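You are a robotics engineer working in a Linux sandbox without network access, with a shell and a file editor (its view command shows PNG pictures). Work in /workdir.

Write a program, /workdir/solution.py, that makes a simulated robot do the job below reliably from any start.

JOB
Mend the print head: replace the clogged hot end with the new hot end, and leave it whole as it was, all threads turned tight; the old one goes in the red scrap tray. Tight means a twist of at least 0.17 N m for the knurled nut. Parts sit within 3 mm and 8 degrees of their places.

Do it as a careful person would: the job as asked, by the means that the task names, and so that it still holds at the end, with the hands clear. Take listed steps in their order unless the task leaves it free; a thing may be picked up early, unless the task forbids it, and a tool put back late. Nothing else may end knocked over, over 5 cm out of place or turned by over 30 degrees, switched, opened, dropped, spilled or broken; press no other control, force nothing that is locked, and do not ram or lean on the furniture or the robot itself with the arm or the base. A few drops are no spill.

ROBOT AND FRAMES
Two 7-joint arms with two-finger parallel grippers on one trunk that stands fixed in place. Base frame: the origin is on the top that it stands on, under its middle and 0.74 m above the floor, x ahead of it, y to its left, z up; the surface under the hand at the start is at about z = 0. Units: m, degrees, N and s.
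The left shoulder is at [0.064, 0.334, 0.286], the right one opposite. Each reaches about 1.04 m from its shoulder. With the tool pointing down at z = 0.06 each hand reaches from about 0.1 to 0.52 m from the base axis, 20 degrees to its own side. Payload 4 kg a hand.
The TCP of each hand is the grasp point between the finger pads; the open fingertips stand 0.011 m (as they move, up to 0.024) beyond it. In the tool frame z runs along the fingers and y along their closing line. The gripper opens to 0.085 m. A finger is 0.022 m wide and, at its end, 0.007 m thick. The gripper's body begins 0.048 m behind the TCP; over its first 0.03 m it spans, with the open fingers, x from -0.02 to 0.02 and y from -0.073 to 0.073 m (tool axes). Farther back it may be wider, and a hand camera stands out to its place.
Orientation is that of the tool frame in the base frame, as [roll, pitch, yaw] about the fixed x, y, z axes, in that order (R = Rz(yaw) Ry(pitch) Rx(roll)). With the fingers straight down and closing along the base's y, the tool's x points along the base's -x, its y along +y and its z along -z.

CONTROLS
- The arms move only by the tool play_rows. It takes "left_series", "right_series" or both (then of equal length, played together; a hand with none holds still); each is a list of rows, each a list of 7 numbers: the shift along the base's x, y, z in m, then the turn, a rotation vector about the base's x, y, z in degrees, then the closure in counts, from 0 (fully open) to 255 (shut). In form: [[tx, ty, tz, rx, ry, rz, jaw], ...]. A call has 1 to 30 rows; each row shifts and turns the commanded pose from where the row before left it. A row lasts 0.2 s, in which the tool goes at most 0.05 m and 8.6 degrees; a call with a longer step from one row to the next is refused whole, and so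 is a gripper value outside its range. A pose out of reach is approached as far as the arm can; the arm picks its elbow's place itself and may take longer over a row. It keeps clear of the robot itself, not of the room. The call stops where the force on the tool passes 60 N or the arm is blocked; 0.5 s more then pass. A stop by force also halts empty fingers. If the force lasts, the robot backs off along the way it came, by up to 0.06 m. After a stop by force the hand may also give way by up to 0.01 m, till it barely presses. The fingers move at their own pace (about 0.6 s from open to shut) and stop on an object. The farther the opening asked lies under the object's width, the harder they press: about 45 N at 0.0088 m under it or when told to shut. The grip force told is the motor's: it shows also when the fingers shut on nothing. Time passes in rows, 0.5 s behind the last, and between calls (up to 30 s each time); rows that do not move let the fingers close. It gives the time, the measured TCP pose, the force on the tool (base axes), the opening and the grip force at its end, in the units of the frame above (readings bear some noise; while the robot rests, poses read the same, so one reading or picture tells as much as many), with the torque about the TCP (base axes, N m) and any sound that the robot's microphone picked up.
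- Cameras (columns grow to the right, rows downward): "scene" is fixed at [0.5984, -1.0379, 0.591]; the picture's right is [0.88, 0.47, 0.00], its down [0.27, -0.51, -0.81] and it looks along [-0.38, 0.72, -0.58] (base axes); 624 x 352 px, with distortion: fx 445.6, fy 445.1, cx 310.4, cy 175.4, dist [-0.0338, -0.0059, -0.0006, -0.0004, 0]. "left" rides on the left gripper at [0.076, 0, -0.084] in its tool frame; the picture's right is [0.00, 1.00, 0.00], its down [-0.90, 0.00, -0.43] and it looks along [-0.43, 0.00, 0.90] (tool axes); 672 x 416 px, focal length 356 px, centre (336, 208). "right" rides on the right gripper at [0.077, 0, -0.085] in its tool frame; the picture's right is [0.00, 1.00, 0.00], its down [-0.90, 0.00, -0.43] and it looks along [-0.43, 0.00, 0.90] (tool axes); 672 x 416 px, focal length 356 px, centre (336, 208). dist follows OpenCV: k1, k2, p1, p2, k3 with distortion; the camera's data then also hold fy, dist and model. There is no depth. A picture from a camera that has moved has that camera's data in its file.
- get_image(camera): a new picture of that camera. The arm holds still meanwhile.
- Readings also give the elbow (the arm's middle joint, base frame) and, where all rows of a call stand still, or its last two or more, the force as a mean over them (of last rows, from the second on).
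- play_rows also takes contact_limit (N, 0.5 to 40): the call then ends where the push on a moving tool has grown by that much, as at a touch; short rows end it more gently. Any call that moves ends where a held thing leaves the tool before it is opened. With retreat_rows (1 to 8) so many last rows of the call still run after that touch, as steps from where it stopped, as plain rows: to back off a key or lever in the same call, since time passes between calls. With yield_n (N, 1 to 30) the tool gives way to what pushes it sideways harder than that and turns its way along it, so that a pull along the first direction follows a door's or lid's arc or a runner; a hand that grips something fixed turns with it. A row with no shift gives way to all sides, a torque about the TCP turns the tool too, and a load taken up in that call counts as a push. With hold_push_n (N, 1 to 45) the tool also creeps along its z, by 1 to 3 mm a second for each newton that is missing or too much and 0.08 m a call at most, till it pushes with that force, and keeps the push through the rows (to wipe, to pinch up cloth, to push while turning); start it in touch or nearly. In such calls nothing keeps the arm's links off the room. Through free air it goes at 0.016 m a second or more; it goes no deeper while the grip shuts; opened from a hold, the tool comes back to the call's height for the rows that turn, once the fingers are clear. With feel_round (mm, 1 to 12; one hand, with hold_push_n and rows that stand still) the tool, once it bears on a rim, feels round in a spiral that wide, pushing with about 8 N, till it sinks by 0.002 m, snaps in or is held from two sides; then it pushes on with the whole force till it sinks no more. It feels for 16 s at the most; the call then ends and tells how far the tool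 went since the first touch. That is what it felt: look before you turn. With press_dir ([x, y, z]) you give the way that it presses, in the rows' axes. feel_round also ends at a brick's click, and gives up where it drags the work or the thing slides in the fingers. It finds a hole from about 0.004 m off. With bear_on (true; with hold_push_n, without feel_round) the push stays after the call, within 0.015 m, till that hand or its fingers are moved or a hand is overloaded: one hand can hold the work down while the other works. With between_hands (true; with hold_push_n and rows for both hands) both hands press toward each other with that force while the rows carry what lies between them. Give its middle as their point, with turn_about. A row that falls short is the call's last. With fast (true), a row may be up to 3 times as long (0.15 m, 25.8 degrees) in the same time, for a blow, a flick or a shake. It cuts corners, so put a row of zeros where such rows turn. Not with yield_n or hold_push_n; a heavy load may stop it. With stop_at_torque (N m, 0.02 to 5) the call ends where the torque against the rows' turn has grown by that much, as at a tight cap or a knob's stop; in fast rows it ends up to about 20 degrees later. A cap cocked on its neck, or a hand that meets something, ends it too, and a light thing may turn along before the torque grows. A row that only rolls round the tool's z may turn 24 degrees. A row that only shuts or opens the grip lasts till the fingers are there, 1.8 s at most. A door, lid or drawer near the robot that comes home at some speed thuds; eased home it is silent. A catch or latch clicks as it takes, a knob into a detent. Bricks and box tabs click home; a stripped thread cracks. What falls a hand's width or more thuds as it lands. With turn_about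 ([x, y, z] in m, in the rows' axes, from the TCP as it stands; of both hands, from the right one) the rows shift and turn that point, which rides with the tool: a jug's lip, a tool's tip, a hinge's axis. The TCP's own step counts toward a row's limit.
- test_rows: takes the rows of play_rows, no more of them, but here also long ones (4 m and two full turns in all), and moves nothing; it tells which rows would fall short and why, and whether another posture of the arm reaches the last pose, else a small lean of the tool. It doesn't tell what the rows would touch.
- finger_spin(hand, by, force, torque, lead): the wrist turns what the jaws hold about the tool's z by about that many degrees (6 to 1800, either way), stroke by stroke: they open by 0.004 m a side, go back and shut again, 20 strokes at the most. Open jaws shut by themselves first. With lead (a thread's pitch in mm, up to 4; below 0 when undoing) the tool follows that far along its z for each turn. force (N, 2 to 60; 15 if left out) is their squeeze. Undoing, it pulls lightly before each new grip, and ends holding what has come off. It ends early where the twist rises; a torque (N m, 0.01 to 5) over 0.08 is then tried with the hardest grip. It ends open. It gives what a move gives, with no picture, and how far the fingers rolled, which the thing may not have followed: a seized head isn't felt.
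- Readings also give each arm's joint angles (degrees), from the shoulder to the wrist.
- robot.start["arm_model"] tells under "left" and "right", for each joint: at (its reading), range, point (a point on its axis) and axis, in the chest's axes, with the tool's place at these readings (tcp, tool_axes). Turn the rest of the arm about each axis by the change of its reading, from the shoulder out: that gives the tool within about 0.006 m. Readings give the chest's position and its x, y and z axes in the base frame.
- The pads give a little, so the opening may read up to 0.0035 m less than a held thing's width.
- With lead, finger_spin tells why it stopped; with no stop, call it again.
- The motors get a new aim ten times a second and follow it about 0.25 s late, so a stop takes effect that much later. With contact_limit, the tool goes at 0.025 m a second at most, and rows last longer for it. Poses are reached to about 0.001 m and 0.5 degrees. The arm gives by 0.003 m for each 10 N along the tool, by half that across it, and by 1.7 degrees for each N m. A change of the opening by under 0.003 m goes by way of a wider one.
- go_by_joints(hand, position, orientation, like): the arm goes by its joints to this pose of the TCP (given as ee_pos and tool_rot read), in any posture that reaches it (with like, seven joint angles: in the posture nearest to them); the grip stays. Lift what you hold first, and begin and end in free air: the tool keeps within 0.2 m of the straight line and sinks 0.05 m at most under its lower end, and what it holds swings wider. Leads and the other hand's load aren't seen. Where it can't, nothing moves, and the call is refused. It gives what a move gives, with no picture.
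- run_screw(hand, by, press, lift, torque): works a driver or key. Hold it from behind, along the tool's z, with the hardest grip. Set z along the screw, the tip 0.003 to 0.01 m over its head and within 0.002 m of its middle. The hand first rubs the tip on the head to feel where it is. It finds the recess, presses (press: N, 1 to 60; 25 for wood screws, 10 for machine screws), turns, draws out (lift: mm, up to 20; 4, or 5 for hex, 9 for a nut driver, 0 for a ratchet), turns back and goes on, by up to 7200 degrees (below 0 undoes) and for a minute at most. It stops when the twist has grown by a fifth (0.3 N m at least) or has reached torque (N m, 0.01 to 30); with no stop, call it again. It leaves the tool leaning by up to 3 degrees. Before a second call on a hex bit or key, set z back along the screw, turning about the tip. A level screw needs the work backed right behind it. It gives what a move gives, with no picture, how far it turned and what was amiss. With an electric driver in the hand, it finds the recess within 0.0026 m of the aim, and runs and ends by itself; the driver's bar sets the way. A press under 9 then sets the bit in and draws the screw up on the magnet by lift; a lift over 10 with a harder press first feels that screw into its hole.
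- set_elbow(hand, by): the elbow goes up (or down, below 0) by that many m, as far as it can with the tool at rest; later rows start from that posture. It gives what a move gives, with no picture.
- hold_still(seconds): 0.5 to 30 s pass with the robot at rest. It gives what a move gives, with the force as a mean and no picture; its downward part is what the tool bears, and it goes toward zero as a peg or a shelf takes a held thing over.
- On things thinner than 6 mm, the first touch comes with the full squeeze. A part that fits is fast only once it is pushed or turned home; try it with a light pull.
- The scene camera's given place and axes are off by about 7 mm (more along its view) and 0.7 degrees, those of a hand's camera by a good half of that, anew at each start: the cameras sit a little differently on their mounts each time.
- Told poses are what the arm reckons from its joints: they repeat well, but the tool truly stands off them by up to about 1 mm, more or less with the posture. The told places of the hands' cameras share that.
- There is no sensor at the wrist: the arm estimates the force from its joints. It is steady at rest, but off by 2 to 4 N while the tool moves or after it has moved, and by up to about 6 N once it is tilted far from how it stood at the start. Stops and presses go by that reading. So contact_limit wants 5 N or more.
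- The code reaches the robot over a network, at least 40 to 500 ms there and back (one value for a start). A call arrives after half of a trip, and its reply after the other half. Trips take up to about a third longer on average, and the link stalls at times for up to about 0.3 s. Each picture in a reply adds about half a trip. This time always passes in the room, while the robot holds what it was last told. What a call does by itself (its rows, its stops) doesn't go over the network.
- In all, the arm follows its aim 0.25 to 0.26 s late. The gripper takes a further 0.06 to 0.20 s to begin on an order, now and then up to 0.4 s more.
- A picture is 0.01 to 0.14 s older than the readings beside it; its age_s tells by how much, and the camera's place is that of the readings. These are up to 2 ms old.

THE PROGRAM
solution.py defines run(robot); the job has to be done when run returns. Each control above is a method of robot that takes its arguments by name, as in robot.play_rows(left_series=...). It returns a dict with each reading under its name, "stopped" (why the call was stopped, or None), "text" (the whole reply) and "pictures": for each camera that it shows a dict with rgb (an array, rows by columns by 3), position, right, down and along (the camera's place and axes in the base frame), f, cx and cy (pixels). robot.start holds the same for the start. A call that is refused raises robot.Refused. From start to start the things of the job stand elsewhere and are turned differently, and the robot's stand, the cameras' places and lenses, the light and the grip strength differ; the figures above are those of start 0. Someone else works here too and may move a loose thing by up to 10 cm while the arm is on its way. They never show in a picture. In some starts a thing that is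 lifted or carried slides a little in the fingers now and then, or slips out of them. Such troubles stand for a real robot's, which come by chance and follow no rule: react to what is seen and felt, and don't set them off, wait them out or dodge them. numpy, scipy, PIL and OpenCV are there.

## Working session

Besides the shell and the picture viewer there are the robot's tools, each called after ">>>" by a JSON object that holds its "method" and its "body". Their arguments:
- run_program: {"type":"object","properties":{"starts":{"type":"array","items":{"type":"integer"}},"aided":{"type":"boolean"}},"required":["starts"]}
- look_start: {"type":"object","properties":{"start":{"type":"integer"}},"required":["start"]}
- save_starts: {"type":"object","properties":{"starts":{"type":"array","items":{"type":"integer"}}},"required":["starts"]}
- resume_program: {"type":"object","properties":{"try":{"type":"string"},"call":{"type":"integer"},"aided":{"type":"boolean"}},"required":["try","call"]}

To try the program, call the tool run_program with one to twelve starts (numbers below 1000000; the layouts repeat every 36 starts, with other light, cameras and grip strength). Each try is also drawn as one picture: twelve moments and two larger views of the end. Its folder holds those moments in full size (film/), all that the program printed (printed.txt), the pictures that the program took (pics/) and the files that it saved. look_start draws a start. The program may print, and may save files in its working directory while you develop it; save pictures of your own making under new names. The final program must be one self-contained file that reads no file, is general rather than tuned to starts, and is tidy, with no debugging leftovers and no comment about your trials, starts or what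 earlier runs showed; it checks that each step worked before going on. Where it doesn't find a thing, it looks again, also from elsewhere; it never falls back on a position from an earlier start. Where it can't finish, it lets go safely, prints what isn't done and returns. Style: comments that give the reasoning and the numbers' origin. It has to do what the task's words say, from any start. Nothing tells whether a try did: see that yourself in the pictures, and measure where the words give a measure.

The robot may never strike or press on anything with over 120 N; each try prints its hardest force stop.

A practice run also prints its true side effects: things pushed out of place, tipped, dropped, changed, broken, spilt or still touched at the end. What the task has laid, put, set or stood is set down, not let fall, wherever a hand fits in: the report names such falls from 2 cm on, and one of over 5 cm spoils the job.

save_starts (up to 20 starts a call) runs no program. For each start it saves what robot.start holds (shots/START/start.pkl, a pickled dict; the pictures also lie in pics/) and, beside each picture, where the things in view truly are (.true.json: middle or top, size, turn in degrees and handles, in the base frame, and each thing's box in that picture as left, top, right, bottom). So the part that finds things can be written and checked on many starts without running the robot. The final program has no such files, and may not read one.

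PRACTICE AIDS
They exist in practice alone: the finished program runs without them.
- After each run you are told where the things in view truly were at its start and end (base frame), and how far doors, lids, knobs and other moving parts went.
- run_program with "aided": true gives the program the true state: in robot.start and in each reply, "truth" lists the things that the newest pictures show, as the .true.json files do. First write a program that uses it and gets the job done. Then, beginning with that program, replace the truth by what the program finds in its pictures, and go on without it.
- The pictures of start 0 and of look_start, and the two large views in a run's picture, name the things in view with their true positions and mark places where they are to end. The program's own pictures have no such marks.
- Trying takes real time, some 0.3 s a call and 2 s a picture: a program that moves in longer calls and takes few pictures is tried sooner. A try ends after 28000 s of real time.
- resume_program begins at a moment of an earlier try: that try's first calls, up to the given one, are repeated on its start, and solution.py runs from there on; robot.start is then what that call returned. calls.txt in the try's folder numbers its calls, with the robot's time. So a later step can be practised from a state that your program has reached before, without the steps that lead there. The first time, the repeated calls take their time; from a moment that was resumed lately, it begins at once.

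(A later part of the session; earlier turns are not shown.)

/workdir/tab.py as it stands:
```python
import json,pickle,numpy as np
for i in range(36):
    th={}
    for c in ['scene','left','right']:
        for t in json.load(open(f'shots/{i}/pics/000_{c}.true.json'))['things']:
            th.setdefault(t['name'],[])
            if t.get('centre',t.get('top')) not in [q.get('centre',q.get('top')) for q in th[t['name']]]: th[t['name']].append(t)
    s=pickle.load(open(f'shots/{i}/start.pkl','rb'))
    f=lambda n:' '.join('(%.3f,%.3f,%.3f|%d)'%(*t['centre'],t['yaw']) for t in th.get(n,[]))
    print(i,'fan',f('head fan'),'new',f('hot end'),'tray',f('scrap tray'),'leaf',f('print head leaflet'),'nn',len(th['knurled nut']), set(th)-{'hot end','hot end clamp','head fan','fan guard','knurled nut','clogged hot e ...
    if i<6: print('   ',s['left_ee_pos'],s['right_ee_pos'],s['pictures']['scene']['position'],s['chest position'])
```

```bash
cd /workdir && cat src/70_job.py; cat dbg.py; cat mk.sh; cat plan.py
```

```text
# ---------------------------------------------------------------------------
# The job
# ---------------------------------------------------------------------------

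PITCH = 0.8                # mm: the studs are M5
THREAD_START = 5 * MM      # a nut's collar is unthreaded, so it drops on to this far above its seat
SNUG, TIGHT = 0.25, 0.36   # N m; twice the 0.17 asked for, as the twist is only estimated
FORK_HEIGHT = 9 * MM       # a hot end first meets its seat this far above it


class Job:
    def __init__(self, robot):
        self.robot = robot
        self.arms = [Arm(robot, 'left'), Arm(robot, 'right')]
        self.room = Room(self.arms)
        self.mover = Mover(self.arms, self.room)
        self.finder = Finder(self.room, self.mover)
        self.handler = Handler(self.arms, self.room, self.mover, self.finder)
        self.worker = None    # the arm that works on the head
        for arm in self.arms:
            view = View(robot.start['pictures'][arm.name], arm)
            arm.mount = rough_mount([view])
            calibrate(arm, [view])

    def steps(self):
        """(what, method, arguments...) in the leaflet's order. Each can be begun again after trouble."""
        room = self.room
        stack = [room.guard, room.fan, room.clamp]
        return ([('find the things', self.survey), ('measure the head', self.measure_head)]
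                + [(f'take off the {part.name}', self.take_off, part) for part in room.nuts + stack]
                + [('see how the hot end lies', self.find_old), ('scrap the clogged hot end', self.scrap_old)]
                + [(f'fit the {part.name}', self.fit, part) for part in [room.new] + stack[::-1]]
                + [(f'screw on the {nut.name}', self.screw_on, nut) for nut in room.nuts]
                + [(f'tighten the {nut.name}', self.tighten, nut) for nut in room.nuts]
                + [('look it all over', self.inspect)])

    def survey(self):
        """Finds the head, the leaflet, bare table, the tray and the new hot end from high up."""
        room = self.room
        scene = View(self.robot.start['pictures']['scene'])
        in_scene = [pose for _, pose in find_heads(scene)[:2]]
        # Failing the scene camera, the hands look round between the trunk and where they began.
        for guess in in_scene + [shift(*0.6 * np.array(self.robot.start[f'{arm.name}_ee_pos'])) for arm in self.arms]:
            self.share_work(guess)
            views = list(self.mover.look_round(guess[:3, 3]))
            self.worker.mount = rough_mount(views)
            calibrate(self.worker, views)
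            heads = best_first(entry for view in views for entry in find_heads(view))
            if heads and heads[0][0] > 0.5:
                break
        else:
            raise Trouble('the print head was not found')
        room.set_head(calibrate(self.worker, views, heads[0][1]))
        self.share_work(room.head)
        # The scene camera's told place is off by centimetres at the table; the head shows by how much.
        if in_scene and apart(room.head, in_scene[0]) < 0.08:
            scene.told = shift(*(room.head - in_scene[0])[:3, 3]) @ scene.told
        likeness, leaflet = find_leaflet(views + [scene], room.head[:3, 3])
        if likeness < 0.8:
            raise Trouble('the leaflet, which the hands must avoid, was not found')
        room.leaflet = leaflet
        room.places, room.place_room = bare_table(views, room.head[:3, 3])
        self.finder.find_tray(itertools.chain(views, self.finder.wide_views(room.head)))
        found = best_first(entry for view in views for entry in self.finder.glimpses(room.new, view))
        room.new.last_seen = room.head
        if found and found[0][0] > 0.5:
            room.new.pose = room.new.plainest(found[0][1])
        self.handler.account_for(room.new)

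    def share_work(self, head):
        """The arm that is at ease over the head works on it; the other swings out if it is in the way."""
        self.worker = self.mover.nearer_arm(head[:3, 3])
        for arm in self.arms:
            if arm is not self.worker and apart(arm.rest_pose(), head) < 0.4:
                arm.rest_azimuth, arm.resting = np.copysign(80, arm.shoulder[1]), False

    def views_of_head(self):
        """Three close views from all round: errors of the mount then stand apart from the head's place."""
        arm, middle = self.worker, apply(self.room.head, UP * 0.06)
        return [self.mover.look_at(arm, middle, downward(bearing(middle - arm.shoulder) + twist), backs=(0.08, 0.12))
                for twist in arm.nearest_first((-110, 0, 110))]

    def measure_head(self):
        views = self.views_of_head()
        for _ in range(2):
            self.room.set_head(calibrate(self.worker, views, self.room.head))
        if min(view.support(HEAD, self.room.head, view.fingers) for view in views) < 0.45:
            self.survey()
            raise Trouble('the close views of the head do not agree')

    def seat_goal(self, part):
        return Goal([part.seat], [0], [self.worker], [0])

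    def take_off(self, part):
        """Takes a part off the head and lays it where it is easy to take up again."""
        self.handler.account_for(part)
        if part.on_stud():
            self.unscrew(part)
        self.handler.set_down(*self.handler.bring(part, self.handler.stopover(part, self.seat_goal(part))))

    def straddle_nut(self, nut, twist):
        """Strokes are about 150 degrees long, so the wrist begins wound the other way."""
        axis = nut.seat[:3, 3]
        tool = shift(*axis) @ downward(bearing(axis - self.worker.shoulder) + twist)
        self.handler.straddle(self.worker, nut, at_height(tool, nut.pose[2, 3] + nut.tip_gap + tip_reach(nut.width)))

    def unscrew(self, nut):
        """Ends with the nut in the hand. Its six turns take three calls."""
        arm = self.worker
        self.straddle_nut(nut, -20)
        for _ in range(4):
            arm.spin(by=-1800, force=30, lead=-PITCH)
            if 'come off' in arm.stopped:
                arm.set_jaw(0)
                return self.handler.lift(arm, nut, inverse(nut.grips(UPRIGHT, [0])[0]))
        self.handler.let_go(arm, nut)
        self.finder.check(arm, nut, arm.pose)
        raise Trouble(f'the {nut.name} has not come off')

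    def find_old(self):
        """The old hot end shows which way round the new one has to lie."""
        room, arm = self.room, self.worker
        seat = raised(room.head, HOT_END_Z * MM)
        view = self.mover.look_at(arm, apply(seat, room.old.middle), arm.pose, room.old, (0.09, 0.13))
        sighting = Sighting(room, room.old, [view])
        likeness, pose = best_first(sighting.fitted(seat @ turn(z=yaw), [1, 1, 0, 0, 0, 1]) for yaw in (0, 180))[0]
        room.old.pose = pose
        if likeness < RECOGNISED and not self.finder.examine(room.old, apply(seat, room.old.middle)):
            raise room.old.lost('was not seen in the head')
        room.new.seat = seat @ turn(z=0 if angle_between(room.old.pose, seat) < 90 else 180)

    def scrap_old(self):
        room, old = self.room, self.room.old
        poses = room.tray @ np.array([lying(old.shape, turn(z=yaw), place, 0.004) for yaw in range(0, 360, 15)
                                      for place in itertools.product((0, -0.015, 0.015), repeat=2)])
        margins = room.margin_in_tray(poses)
        arm, pose = self.handler.bring(old, Goal(poses[margins > 0.006], -50 * margins[margins > 0.006], self.arms))

        def tray_is_there(view):
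            self.finder.check_tray(view)
            if room.margin_in_tray(pose) < 0.003 or arm.pose is not view.tool:
                raise Trouble('the tray has moved')

        self.handler.set_down(arm, pose, tray_is_there)
        self.check_scrapped(arm)

    def check_scrapped(self, arm):
        self.finder.check_tray(self.finder.check(arm, self.room.old, arm.pose))
        if self.room.margin_in_tray(self.room.old.pose) < -0.002:
            raise self.room.old.lost('is not in the tray')

    def insert(self, part, pose):
        """Lowers a part to this pose in the head and keeps hold of it.

        The studs' chamfers take up 1.4 mm. If it stands on something all the same, it is
        lifted, measured again and tried in a ring round the aim.
        """
        arm, _ = self.handler.bring(part, self.seat_goal(part))
        clear = self.handler.headroom(part, pose)
        meets = FORK_HEIGHT if part is self.room.new else STUD_TIP_Z * MM - pose[2, 3]
        self.mover.travel(arm, raised(pose @ inverse(arm.hold), clear + 0.006))
        for offset in [(0, 0), (0, 0), *circle(1 * MM, corners=6)]:
            self.finder.measure_hold(arm)
            if not part.held_square(arm.hold):
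                break
            tool = pose @ shift(*offset) @ inverse(arm.hold)
            if not arm.home_in(raised(tool, meets + 1 * MM)) and self.handler.lower(arm, tool, 1.5 * MM) < 2 * MM:
                part.pose = pose
                return
            arm.move(at_height(arm.pose, max(arm.pose[2, 3], tool[2, 3] + meets) + 0.007), 4 * MM)
        # A new grip from the table is a fresh start.
        self.handler.set_aside(arm)
        raise Trouble(f'the {part.name} did not go in')

    def fit(self, part):
        self.handler.account_for(part)
        if not part.seated():
            self.insert(part, part.seat)
            self.handler.let_go(self.worker, part)
        self.finder.check(self.worker, part, self.worker.pose)
        if not part.seated():
            raise part.lost('does not sit in its place')

    def screw_on(self, nut):
        arm = self.worker
        self.handler.account_for(nut)
        if nut.on_stud():
            self.straddle_nut(nut, 120)
        else:
            self.insert(nut, raised(nut.seat, THREAD_START))
            arm.part = None    # the stud has it between the strokes
        for _ in range(4):
            resisted = arm.spin(by=1800, lead=PITCH, torque=SNUG)
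            if resisted or arm.pose[2, 3] - tip_reach(nut.width) < nut.seat[2, 3] + 1 * MM:
                break
        nut.pose = nut.seat
        self.handler.let_go(arm, nut)
        self.finder.check(arm, nut, arm.pose)
        if not nut.seated():
            if resisted and nut.on_stud():    # it has started crooked
                self.unscrew(nut)
            raise Trouble(f'the {nut.name} is not down on the guard')

    def tighten(self, nut):
        """Tight is what twice in a row meets the full twist, the second time within 30 degrees."""
        arm = self.worker
        self.handler.account_for(nut)
        self.straddle_nut(nut, 90)
        tight = all(arm.spin(by=by, lead=PITCH, torque=TIGHT) for by in (720, 30))
        self.handler.let_go(arm, nut)
        if not tight:
            raise Trouble(f'the {nut.name} is not tight yet')

    def inspect(self):
        room, views = self.room, self.views_of_head()
        for part in room.nuts + [room.guard]:
            likeness, part.pose = Sighting(room, part, views).fitted(part.pose, [1, 1, 1, 2, 2, 2])
            if likeness < RECOGNISED or not part.seated():
                raise Trouble(f'the {part.name} does not sit in its place')

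    def attempt(self, action, *arguments):
        for _ in range(6):
            try:
                return action(*arguments)
            except Trouble as trouble:
                print(f'Trying again: {trouble}.')
        return action(*arguments)

    def withdraw(self):
        """Puts down whatever is still held and takes both hands out of the way."""
        for arm in sorted(self.arms, key=lambda arm: arm.resting):
            if arm.part:
                self.handler.set_aside(arm)
            self.mover.rest(arm)


def run(robot):
    job = Job(robot)
    steps = job.steps()
    try:
        while steps:
            job.attempt(*steps[0][1:])
            steps.pop(0)
        print('The print head is mended and the clogged hot end is in the scrap tray.')
    except (Trouble, robot.Refused) as trouble:
        print(f'Given up: {trouble}. Not done: {"; ".join(step[0] for step in steps)}.')
    try:
        job.attempt(job.withdraw)
    except (Trouble, robot.Refused) as trouble:
        print(f'The hands are not clear: {trouble}.')


# ======================= development hooks =======================
import pickle, time, os, sys, traceback
RESUME = None
np.set_printoptions(suppress=True)
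_log = open('log.txt', 'w')
def log(*a): print(*a, file=_log, flush=True)
def ps(T):
    return 'None' if T is None else '%s y%.1f t%.1f' % ((T[:3, 3] * 1000).round(1).tolist(), bearing(T[:, 0]), tilt(T))
def hs(H):
    R = H @ turn(x=180); return '%s lean %.1f roll %.1f' % ((H[:3, 3] * 1000).round(2).tolist(), np.degrees(np.arctan2(R[0, 2], R[2, 2])), np.degrees(np.arcsin(R[1, 2])))
class Spy:
    def __init__(s, r): s.r = r; s.start = r.start; s.Refused = r.Refused; s.n = 0; s.t = 0; s.truth = None; s.pics = 0
    def __reduce__(s): return (_spy, ())
    def __getattr__(s, n):
        if n.startswith('__'): raise AttributeError(n)
        def f(**k):
            o = getattr(s.r, n)(**k); s.n += 1; s.t = o.get('time') or s.t; s.last = o
            if n == 'get_image': s.truth = o.get('truth'); s.pics += 1; s.pic = o['pictures'][k['camera']]
            else:
                ex = [x for x in o['text'].split('\n') if not x.startswith(('left_', 'right_', 'chest', 'time', 'every row')) and 'joints allow' not in x]
                h = k.get('hand') or ('left' if 'left_series' in k else 'right')
                if ex: log('      #%d t%.0f %s' % (s.n, s.t, n), '; '.join(ex).replace("the force on the tool changed by as much as was asked; the commanded pose now lies on the row's line, as far along as the tool got", 'touch')[:260], *([o[h + '_ee_pos'], 'w', o[h + '_grip_width'], 'F', o[h + '_force'], 'T', o[h + '_wrist_torque']] if 'left_force' in o else []))
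            return o
        return f
def _spy(): return SPY
def hook(owner, name, after=None, before=None):
    old = owner[name] if isinstance(owner, dict) else getattr(owner, name)
    def new(*a, **k):
        if before: before(*a, **k)
        t0 = time.process_time(); r = old(*a, **k)
        if after: after(r, time.process_time() - t0, *a, **k)
        return r
    new.__name__ = name
    owner.__setitem__(name, new) if isinstance(owner, dict) else setattr(owner, name, new)
def _pic(v, dt, arm):
    v.n = SPY.pics; p = dict(SPY.pic); p['rgb'] = cv2.imencode('.png', p['rgb'])[1]
    pickle.dump(dict(pic=p, job=JOB, arm=arm, truth=SPY.truth), open('p%03d.pkl' % v.n, 'wb'))
hook(Arm, 'picture', _pic)
def _fit(r, dt, s, pose, *a):
    if len(s.views) == 1: log('      tracked p%d like %.2f (ov %.2f sup %.2f) moved %s %.1f deg' % (s.views[0].n, r[0], s.overlap(r[1]), s.support(r[1]), ((r[1] - pose)[:3, 3] * 1000).round(1), angle_between(r[1], pose)))
hook(Sighting, 'tracked', _fit)
hook(Finder, 'measure_hold', lambda r, dt, s, arm, *a: log('    hold', arm.part.name, hs(arm.hold)))
hook(Finder, 'check', lambda r, dt, s, arm, part, *a: log('    check', part.name, ps(part.pose), '| seat', ps(None if part.seat is None else inverse(part.seat) @ part.pose)))
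hook(Finder, 'examine', lambda r, dt, s, part, pt: log('    examine p%d' % SPY.pics, part.name, pt.round(3), r, ps(part.pose), 'cpu %.1f' % dt))
hook(Finder, 'check_tray', lambda r, dt, s, v: log('    tray', ps(s.room.tray)))
hook(Arm, 'home_in', lambda r, dt, arm, g: log('    homed', r, ((arm.pose - g)[:3, 3] * 1000).round(1)))
hook(Finder, 'find_tray', lambda r, dt, s, v: log('    tray', ps(s.room.tray)))
def _lab(r, dt, s, part, pose, view):
    if part.shape is FAN and tilt(pose) < 20: log('    label', [round(float(hub_label(view, pose @ turn(z=y)) @ s.fan_label), 2) for y in range(0, 360, 90)])
hook(Finder, 'by_label', _lab)
hook(Handler, 'choose_grip', lambda r, dt, s, part, *a: log('    grip', part.name, r[0].name, r[0].posture(part.pose @ r[1]).round(2), 'cpu %.1f' % dt))
hook(Handler, 'choose_place', lambda r, dt, s, arm, *a: log('    place', ps(r[1]), len(r[0].poses), 'cpu %.1f' % dt))
hook(Handler, 'lower', lambda r, dt, s, arm, tool, *a: log('    lower short %.1f off %s F %s' % (r * 1000, ((arm.pose - tool)[:2, 3] * 1000).round(1), arm.force)))
hook(Handler, 'lift', before=lambda s, arm, part, hold: log('    lift', part.name, 'w', arm.opening, hs(hold)))
hook(globals(), 'find_leaflet', lambda r, dt, *a: log('    leaflet %.2f' % r[0], ps(r[1]), 'cpu %.1f' % dt))
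hook(globals(), 'calibrate', lambda r, dt, arm, views, head=None: r is None or log('    head', ps(r), 'mount', (arm.mount[:3, 3] * 1000).round(1), 'sup', [round(v.support(HEAD, r, v.fingers), 2) for v in views]))
_print = print
def print(*a, **k):
    _print(*a, **k)
    if 'file' not in k: _print('PRINT', *a, file=_log, flush=True)
_shapes = {k: v for k, v in globals().items() if isinstance(v, Shape)}
def _shape(k): return _shapes[k]
Shape.__reduce__ = lambda s: (_shape, ([k for k, v in _shapes.items() if v is s][0],))
import types
_m = types.ModuleType('sol'); sys.modules['sol'] = _m
for _k, _v in list(globals().items()):
    if getattr(_v, '__module__', None) == __name__ and isinstance(_v, (type, types.FunctionType)): _v.__module__ = 'sol'; setattr(_m, _k, _v)
_init, _steps, _attempt, _run = Job.__init__, Job.steps, Job.attempt, run
def init(s, robot):
    global JOB
    if RESUME: s.__dict__.update(pickle.load(open(RESUME, 'rb')).__dict__); s.room.arms = s.arms; s.room.__dict__.pop('posts', 0)
    else: _init(s, robot); s.done = 0
    JOB = s
def attempt(s, action, *a):
    log('STEP', s.done, action.__name__, *[p.name for p in a], 'call', SPY.n, 't %.0f' % SPY.t, 'cpu %.0f' % time.process_time())
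    pickle.dump(s, open('job%02d.pkl' % s.done, 'wb'))
    r = _attempt(s, action, *a); s.done += 1
    return r
Job.__init__, Job.attempt, Job.steps = init, attempt, lambda s: _steps(s)[s.done:]
def run(robot):
    global SPY
    SPY = Spy(robot)
    try: _run(SPY)
    except SystemExit: pass
    except Exception: log(traceback.format_exc()); raise
    log('END call', SPY.n, 't %.0f' % SPY.t, 'cpu %.0f' % time.process_time())
#!/bin/bash
# usage: mk.sh [extra files]   builds solution.py with the development hooks
cd /workdir; cat src/*.py dbg.py "$@" > solution.py; cd /tmp && python3 -c "import sys; sys.path.insert(0,'/workdir'); import solution"
"""Offline check of the planner: a kinematic stand-in for the robot, and no vision."""
import sys,glob,os,time,io,contextlib
from dev import *
os.chdir('/tmp'); exec(compile(''.join(open(f).read() for f in sorted(glob.glob('/workdir/src/*.py'))),'solution','exec')); os.chdir('/workdir')
import types; sys.modules['sol']=sys.modules['__main__']
def _spy(): return None
def _shape(k): return globals()[k]
def make(i):
    s=pickle.load(open(f'shots/{i}/start.pkl','rb')); th=truth(i); job=Job.__new__(Job); job.robot=SimpleNamespace(start=s)
    job.arms=[Arm(job.robot,'left'),Arm(job.robot,'right')]; room=job.room=Room(job.arms); job.mover=Mover(job.arms,room); job.finder=Finder(room,job.mover); job.handler=Handler(job.arms,room,job.mover,job.finder)
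    room.set_head(tpose(th['head fan'])); job.share_work(room.head); room.leaflet=tpose(th['print head leaflet'])@shift(y=-.0965)
    room.tray=tpose(th['scrap tray']) if i!=12 else shift(.08,-.183)@turn(z=-116); room.new.pose=tpose(th['hot end'])@shift(y=.0044)
    f=glob.glob(f'runs/*_start{i}/job02.pkl')
    if f: r=pickle.load(open(sorted(f)[-1],'rb')).room; room.places,room.place_room=r.places,r.place_room
    else:
        g=np.arange(-.36,.36,.024); P=np.array([(x,y) for x in g for y in g]); room.places=P+room.head[:2,3]; u=room.places@[.7071,.7071]
        room.place_room=np.minimum.reduce([u+.225,.3-u,.31-np.hypot(*P.T),room.places@[.7071,-.7071]-.03,np.linalg.norm(room.places-room.new.pose[:2,3],axis=1)-.04])
    return job
def stub():
    def play(a,path,**k): a.resting=False; a.pose=path[-1]; a.opening=a.part.width if a.part else max(WIDE_OPEN*(1-a.jaw/255),getattr(a,'w',0) if a.jaw>250 else 0); ROWS[0]+=len(path); return False
    def can(a,path):
        s=a.strain(np.array(path)).max()
        if s>1.25: OUT.append('[path strain %.2f]'%s)
        return True
    Arm.play=play; Arm.can_follow=can; Arm.wait=lambda a:None; Arm.picture=lambda a:SimpleNamespace(tool=a.pose)
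    def spin(a,by,**k): a.stopped='come off' if by<0 else ''; a.pose=a.pose@turn(z=np.sign(by)*min(130,abs(by)/10)); return by>0
    Arm.spin=spin; Finder.check=lambda s,arm,part,like:s.mover.look_at(arm,apply(part.pose,part.middle),like,part); Finder.measure_hold=lambda s,a:a.picture(); Finder.check_tray=lambda s,v:None
    def lower(s,arm,tool,step=0): arm.pose=tool; return 0
    Handler.lower=lower; cg,cp=Handler.choose_grip,Handler.choose_place
    def choose_grip(s,part,st):
        arm,g=cg(s,part,st); arm.w=part.width; T=part.pose@g; OUT.append('%s:%s%d(%.1f)'%(part.name[:3],arm.name[0].upper(),round(180-tilt(T)),s.room.effort(arm,T,part.opening,part))); return arm,g
    def choose_place(s,arm,st):
        stage,p=cp(s,arm,st); OUT.append('>%d,%d'%tuple(p[:2,3]*100) if len(stage.poses)>1 else '>'); return stage,p
    Handler.choose_grip,Handler.choose_place=choose_grip,choose_place
    def find_old(j): j.room.old.pose=j.room.new.seat=raised(j.room.head,.036)
    Job.find_old=find_old
OUT=[]; ROWS=[0]
if __name__=='__main__' and len(sys.argv)>1:
    stub()
    for i in (range(36) if sys.argv[1]=='all' else map(int,sys.argv[1:])):
        job=make(i); OUT.clear(); t0=time.time(); b=io.StringIO()
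        with contextlib.redirect_stdout(b):
            try:
                for st in job.steps()[2:-1]:
                    n=len(OUT); job.attempt(*st[1:])
                    if 'hot end' not in st[0]: OUT[n:]=[o for o in OUT[n:] if o[0]=='[']
            except Trouble as t: print('FAIL',st[0],t)
        print(i,' '.join(OUT),'%.0fs'%(time.time()-t0),sorted(set(b.getvalue().split('\n')[:-1])) or '')
def topmap(job,tag='',S=600):
    room=job.room; x,y=np.meshgrid(np.arange(-.15,.58,1/S),np.arange(.2,-.62,-1/S)); P=np.dstack([x,y,0*x+.002]); im=np.full(x.shape+(3,),255,np.uint8)
    px=lambda p:(int((p[0]+.15)*S),int((.2-p[1])*S))
    im[np.min(list(distances(room.posts(),P)),0)<=0]=(150,150,150); im[np.min(list(distances(room.blocks(),P)),0)<=0]=(200,160,120)
    for p,r in zip(room.places,room.place_room):
        if r>.02: cv2.circle(im,px(p),2 if r>.044 else 1,(0,160,0),-1)
    for part in room.others(None): cv2.polylines(im,[cv2.convexHull(np.array([px(p) for p in apply(part.pose,part.shape.corners)]))],True,(0,0,255))
    cv2.circle(im,px(job.arms[0].shoulder),int(.715*S),(0,0,0)); cv2.circle(im,px(job.arms[1].shoulder),int(.3*S),(0,0,0)); cv2.putText(im,str(tag),(5,20),0,.6,(0,0,0))
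    return im
```

View /workdir/v/m1.png

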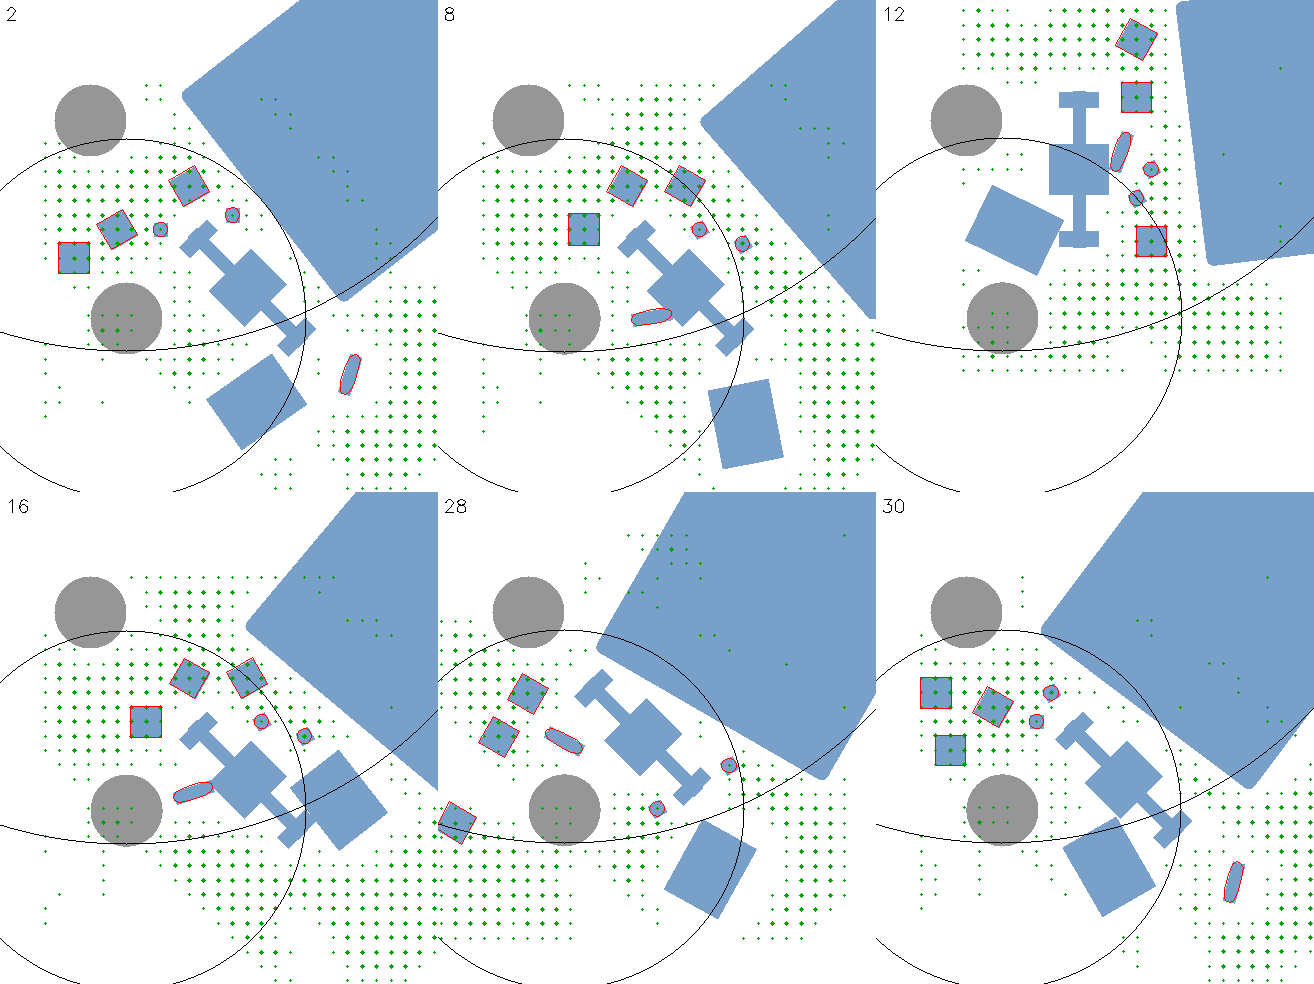

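View /workdir/start0/pics/000_scene.png

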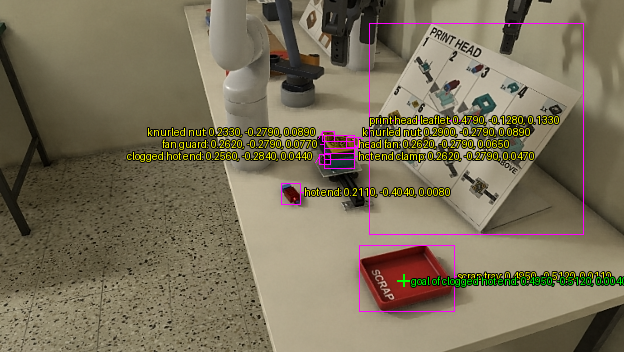

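```bash
cd /workdir && python3 tab.py; cat dev.py; cat mont.py; cat t4.py; cat x3.py; cat sub.py; ls runs
```

```text
0 fan (0.262,-0.279,0.065|-45) new (0.211,-0.404,0.008|-124) tray (0.495,-0.512,0.011|-45) leaf (0.479,-0.128,0.133|-38) nn 2 set()
    [0.5355, -0.0925, 0.2948] [0.3745, -0.5034, 0.3839] [ 0.5984 -1.0379  0.591 ] [0.0001, -0.0002, 0.2856]
1 fan (0.262,-0.279,0.065|-45) new (0.336,-0.237,0.008|-99) tray (0.495,-0.512,0.011|-45) leaf (0.544,-0.167,0.133|-34) nn 2 set()
    [0.5432, -0.0195, 0.3082] [0.4695, -0.526, 0.3342] [ 0.7126 -1.3017  0.8086] [-0.0001, 0.0, 0.2859]
2 fan (0.262,-0.279,0.065|-45) new (0.433,-0.424,0.008|162) tray (0.277,-0.469,0.011|125) leaf (0.369,-0.065,0.133|-52) nn 2 set()
    [0.5427, -0.0285, 0.3207] [0.3989, -0.417, 0.3858] [ 0.4126 -1.3029  0.7896] [0.0, -0.0, 0.286]
3 fan (0.262,-0.279,0.065|-45) new (0.163,-0.293,0.008|-6) tray (0.495,-0.512,0.011|-45) leaf (0.442,-0.144,0.133|-61) nn 2 set()
    [0.4562, -0.0611, 0.3648] [0.4661, -0.4845, 0.3464] [ 0.2316 -1.0277  0.719 ] [-0.0, -0.0001, 0.2859]
4 fan (0.191,-0.208,0.065|-45) new (0.175,-0.330,0.008|-102) tray (0.424,-0.441,0.011|-45) leaf (0.472,-0.109,0.133|-35) nn 2 set()
    [0.4567, -0.0547, 0.3861] [0.4227, -0.5444, 0.2878] [ 0.4669 -1.2193  0.9164] [0.0001, 0.0, 0.2858]
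5 fan (0.262,-0.279,0.065|-45) new (0.373,-0.294,0.008|106) tray (0.495,-0.512,0.011|-45) leaf (0.494,-0.103,0.133|-32) nn 2 set()
    [0.5434, -0.0117, 0.3015] [0.3948, -0.4876, 0.3083] [ 0.1657 -0.6474  1.3331] [-0.0002, 0.0, 0.2859]
6 fan (0.262,-0.279,0.065|-45) new (0.391,-0.263,0.008|-132) tray (0.228,-0.441,0.011|-100) leaf (0.520,-0.137,0.133|-36) nn 2 set()
7 fan (0.262,-0.279,0.065|-45) new (0.291,-0.446,0.008|-62) tray (0.444,-0.539,0.011|-7) leaf (0.444,-0.141,0.133|-61) nn 2 set()
8 fan (0.262,-0.279,0.065|-45) new (0.206,-0.328,0.008|-80) tray (0.362,-0.506,0.011|11) leaf (0.509,-0.098,0.133|-49) nn 2 set()
9 fan (0.262,-0.279,0.065|-45) new (0.360,-0.257,0.008|28) tray (0.495,-0.512,0.011|-45) leaf (0.483,-0.058,0.133|-55) nn 2 set()
10 fan (0.262,-0.279,0.065|-45) new (0.267,-0.178,0.008|160) tray (0.392,-0.277,0.011|-134) leaf (0.529,-0.143,0.133|-46) nn 2 set()
11 fan (0.262,-0.279,0.065|-45) new (0.361,-0.243,0.008|57) tray (0.495,-0.512,0.011|-45) leaf (0.372,-0.013,0.133|-34) nn 2 set()
12 fan (0.188,-0.082,0.065|-90) new (0.258,-0.053,0.008|-19) tray  leaf (0.482,-0.010,0.133|-83) nn 2 set()
13 fan (0.262,-0.279,0.065|-45) new (0.337,-0.516,0.008|12) tray (0.453,-0.375,0.011|-99) leaf (0.532,-0.133,0.133|-40) nn 2 set()
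14 fan (0.262,-0.279,0.065|-45) new (0.437,-0.451,0.008|-172) tray (0.301,-0.519,0.011|77) leaf (0.338,-0.081,0.133|-44) nn 2 set()
15 fan (0.262,-0.279,0.065|-45) new (0.339,-0.262,0.008|-39) tray (0.269,-0.442,0.011|-46) leaf (0.476,-0.108,0.133|-43) nn 2 set()
16 fan (0.262,-0.279,0.065|-45) new (0.172,-0.300,0.008|-71) tray (0.414,-0.313,0.011|38) leaf (0.493,-0.084,0.133|-40) nn 2 set()
17 fan (0.262,-0.279,0.065|-45) new (0.234,-0.439,0.008|-69) tray (0.417,-0.551,0.011|134) leaf (0.489,-0.150,0.133|-43) nn 2 set()
18 fan (0.262,-0.279,0.065|-45) new (0.223,-0.392,0.008|-12) tray (0.495,-0.512,0.011|-45) leaf (0.486,-0.115,0.133|-54) nn 2 set()
19 fan (0.262,-0.279,0.065|-45) new (0.439,-0.352,0.008|-100) tray (0.495,-0.512,0.011|-45) leaf (0.519,-0.131,0.133|-37) nn 2 set()
20 fan (0.262,-0.279,0.065|-45) new (0.235,-0.410,0.008|-70) tray (0.472,-0.424,0.011|-100) leaf (0.521,-0.169,0.133|-51) nn 2 set()
21 fan (0.262,-0.279,0.065|-45) new (0.303,-0.454,0.008|-18) tray (0.426,-0.547,0.011|-35) leaf (0.390,-0.095,0.133|-26) nn 2 set()
22 fan (0.262,-0.279,0.065|-45) new (0.268,-0.169,0.008|-171) tray (0.495,-0.512,0.011|-45) leaf (0.415,-0.050,0.133|-51) nn 2 set()
23 fan (0.262,-0.279,0.065|-45) new (0.281,-0.185,0.008|171) tray (0.450,-0.461,0.011|26) leaf (0.342,-0.030,0.133|-44) nn 2 set()
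24 fan (0.262,-0.279,0.065|-45) new (0.359,-0.247,0.008|57) tray (0.495,-0.512,0.011|-45) leaf (0.525,-0.158,0.133|-53) nn 2 set()
25 fan (0.262,-0.279,0.065|-45) new (0.444,-0.388,0.008|115) tray (0.407,-0.556,0.011|42) leaf (0.443,-0.066,0.133|-62) nn 2 set()
26 fan (0.262,-0.279,0.065|-45) new (0.238,-0.460,0.008|-26) tray (0.476,-0.483,0.011|149) leaf (0.382,-0.090,0.133|-51) nn 2 set()
27 fan (0.262,-0.279,0.065|-45) new (0.245,-0.445,0.008|127) tray (0.455,-0.530,0.011|156) leaf (0.408,-0.137,0.133|-56) nn 2 set()
28 fan (0.191,-0.208,0.065|-45) new (0.060,-0.215,0.008|-119) tray (0.303,-0.428,0.011|151) leaf (0.355,-0.079,0.133|-30) nn 2 set()
29 fan (0.262,-0.279,0.065|-45) new (0.377,-0.253,0.008|58) tray (0.347,-0.545,0.011|-67) leaf (0.523,-0.141,0.133|-33) nn 2 set()
30 fan (0.262,-0.279,0.065|-45) new (0.446,-0.450,0.008|165) tray (0.238,-0.424,0.011|-150) leaf (0.361,-0.079,0.133|-37) nn 2 set()
31 fan (0.226,-0.243,0.065|-45) new (0.368,-0.355,0.008|-71) tray (0.414,-0.468,0.011|110) leaf (0.459,-0.094,0.133|-36) nn 2 set()
32 fan (0.262,-0.279,0.065|-45) new (0.167,-0.419,0.008|-28) tray (0.386,-0.539,0.011|57) leaf (0.487,-0.149,0.133|-46) nn 2 set()
33 fan (0.262,-0.279,0.065|-45) new (0.299,-0.389,0.008|-113) tray (0.495,-0.512,0.011|-45) leaf (0.401,-0.160,0.133|-46) nn 2 set()
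34 fan (0.262,-0.279,0.065|-45) new (0.372,-0.419,0.008|-53) tray (0.495,-0.512,0.011|-45) leaf (0.361,-0.112,0.133|-46) nn 2 set()
35 fan (0.262,-0.279,0.065|-45) new (0.341,-0.491,0.008|-77) tray (0.448,-0.404,0.011|146) leaf (0.488,-0.147,0.133|-51) nn 2 set()
import pickle,json,sys,glob,os
def load_src(*names):
    g={}
    for n in names: exec(compile(open(glob.glob(f'/workdir/src/{n}*')[0]).read(),n,'exec'),g)
    return g
import numpy as np,cv2
from types import SimpleNamespace
from scipy.spatial.transform import Rotation
PAL=np.array([[0,0,0],[255,0,255],[220,220,220],[40,40,40],[0,220,255],[160,160,0],[255,80,0],[0,0,255],[20,80,150]],np.uint8)
def truth(i):
    th={}
    for c in ['scene','left','right']:
        for t in json.load(open(f'/workdir/shots/{i%36}/pics/000_{c}.true.json'))['things']: th[t['name']]=t
    return th
def tpose(t,z=0):
    T=np.eye(4); T[:3,:3]=Rotation.from_euler('z',t['yaw'],degrees=True).as_matrix(); T[:2,3]=t['centre'][:2]; T[2,3]=z; return T
def reading(s,h):
    T=np.eye(4); T[:3,:3]=Rotation.from_euler('xyz',s[h+'_tool_rot'],degrees=True).as_matrix(); T[:3,3]=s[h+'_ee_pos']; return T
def bgr(v): return (np.clip(v.image[...,::-1]*.8,0,1)**.8*255).astype(np.uint8).copy()
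def draw(v,items,S=1,crop=None):
    im=bgr(v); U=[v.edge_pixels(sh,T,v.camera,np.zeros_like(v.fingers))[1] for sh,T in items]; U=np.vstack(U); o=np.zeros(2)
    if crop and len(U):
        c=(U.min(0)+U.max(0))/2; r=int(np.clip(np.ptp(U,axis=0).max()*.7,25,v.size[1]//2-1)); o=np.clip(c-r,0,v.size-2*r).astype(int); im=im[o[1]:o[1]+2*r,o[0]:o[0]+2*r]; S=crop/(2*r)
        im=cv2.resize(im,(crop,crop),interpolation=cv2.INTER_CUBIC)
    elif crop: return cv2.resize(im,(crop,crop))
    elif S!=1: im=cv2.resize(im,None,fx=S,fy=S)
    for u in (U-o+.5)*S-.5: cv2.circle(im,(int(round(u[0])),int(round(u[1]))),0,(0,255,0),-1)
    return im
def sheet(ims,name,c=4):
    h=max(i.shape[0] for i in ims); w=max(i.shape[1] for i in ims); M=np.zeros((h*-(-len(ims)//c),w*c,3),np.uint8)
    for k,i in enumerate(ims): M[k//c*h:k//c*h+i.shape[0],k%c*w:k%c*w+i.shape[1]]=i
    cv2.imwrite(f'/workdir/v/{name}.png',M)
import sys,pickle,numpy as np,cv2,argparse
a=argparse.ArgumentParser(); a.add_argument('out'); a.add_argument('f',nargs='+'); a.add_argument('-c',type=int,default=2); a.add_argument('-s',type=float,default=1); a.add_argument('-r',action='store_true'); a.add_argument('--crop',default=None); a.add_argument('-g',type=float,default=1)
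a=a.parse_args(); ims=[]
for f in a.f:
    im=pickle.load(open(f,'rb'))['rgb'][...,::-1] if f.endswith('pkl') else cv2.imread(f)
    if a.crop: x0,y0,x1,y1=map(int,a.crop.split(',')); im=im[y0:y1,x0:x1]
    if a.r: im=im[::-1,::-1]
    im=(255*(im/255.)**a.g).astype(np.uint8)
    im=cv2.resize(np.ascontiguousarray(im),None,fx=a.s,fy=a.s,interpolation=cv2.INTER_CUBIC if a.s>1 else cv2.INTER_AREA)
    lab='/'.join(p for p in f.split('/') if p not in('runs','pics'))
    cv2.putText(im,lab[:-4],(3,12),0,0.4,(0,255,255),1); ims.append(im)
h=max(i.shape[0] for i in ims); w=max(i.shape[1] for i in ims)
M=np.zeros((h*-(-len(ims)//a.c),w*a.c,3),np.uint8)
for k,i in enumerate(ims): M[k//a.c*h:k//a.c*h+i.shape[0],k%a.c*w:k%a.c*w+i.shape[1]]=i
cv2.imwrite('v/'+a.out+'.png',M)
exec(open('plan.py').read())
stub(); ims=[]
for i in (2,8,12,16,28,30):
    job=make(i)
    for st in job.steps()[2:7]: job.attempt(*st[1:])
    ims.append(topmap(job,i))
sheet(ims,'m1',3)
def stop(s,*a): raise SystemExit
Job.take_off=stop
def sub(p,a,b):
    import glob
    p=glob.glob(f'/workdir/src/{p}*')[0] if p.isdigit() else p
    s=open(p).read(); assert s.count(a)==1,(p,a,s.count(a)); open(p,'w').write(s.replace(a,b))
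003_start0
004_start0
005_start0
006_start0
007_start0
008_start0
008_start3
009_start24
010_start24
011_start24
012_start24
013_start10
013_start12
013_start15
013_start16
013_start2
013_start23
013_start28
013_start3
013_start30
013_start32
013_start33
013_start8
```

```bash
cd /workdir && ls runs/013_start28/pics runs/013_start28; python3 mont.py m1 runs/013_start28/pics/*_left.png -c 3 -s 0.8; python3 mont.py m2 shots/{2,5,12,14,28,30}/pics/000_scene.png -c 2 -s 1.2
```

```text
runs/013_start28:
calls.txt
film
film.png
job00.pkl
job01.pkl
job02.pkl
log.txt
p001.pkl
p002.pkl
p003.pkl
p004.pkl
p005.pkl
p006.pkl
p007.pkl
pics
printed.txt
solution.py

runs/013_start28/pics:
000_left.json
000_left.png
000_right.json
000_right.png
000_scene.json
000_scene.png
008_left.json
008_left.png
013_left.json
013_left.png
018_left.json
018_left.png
023_left.json
023_left.png
028_left.json
028_left.png
033_left.json
033_left.png
038_left.json
038_left.png
```

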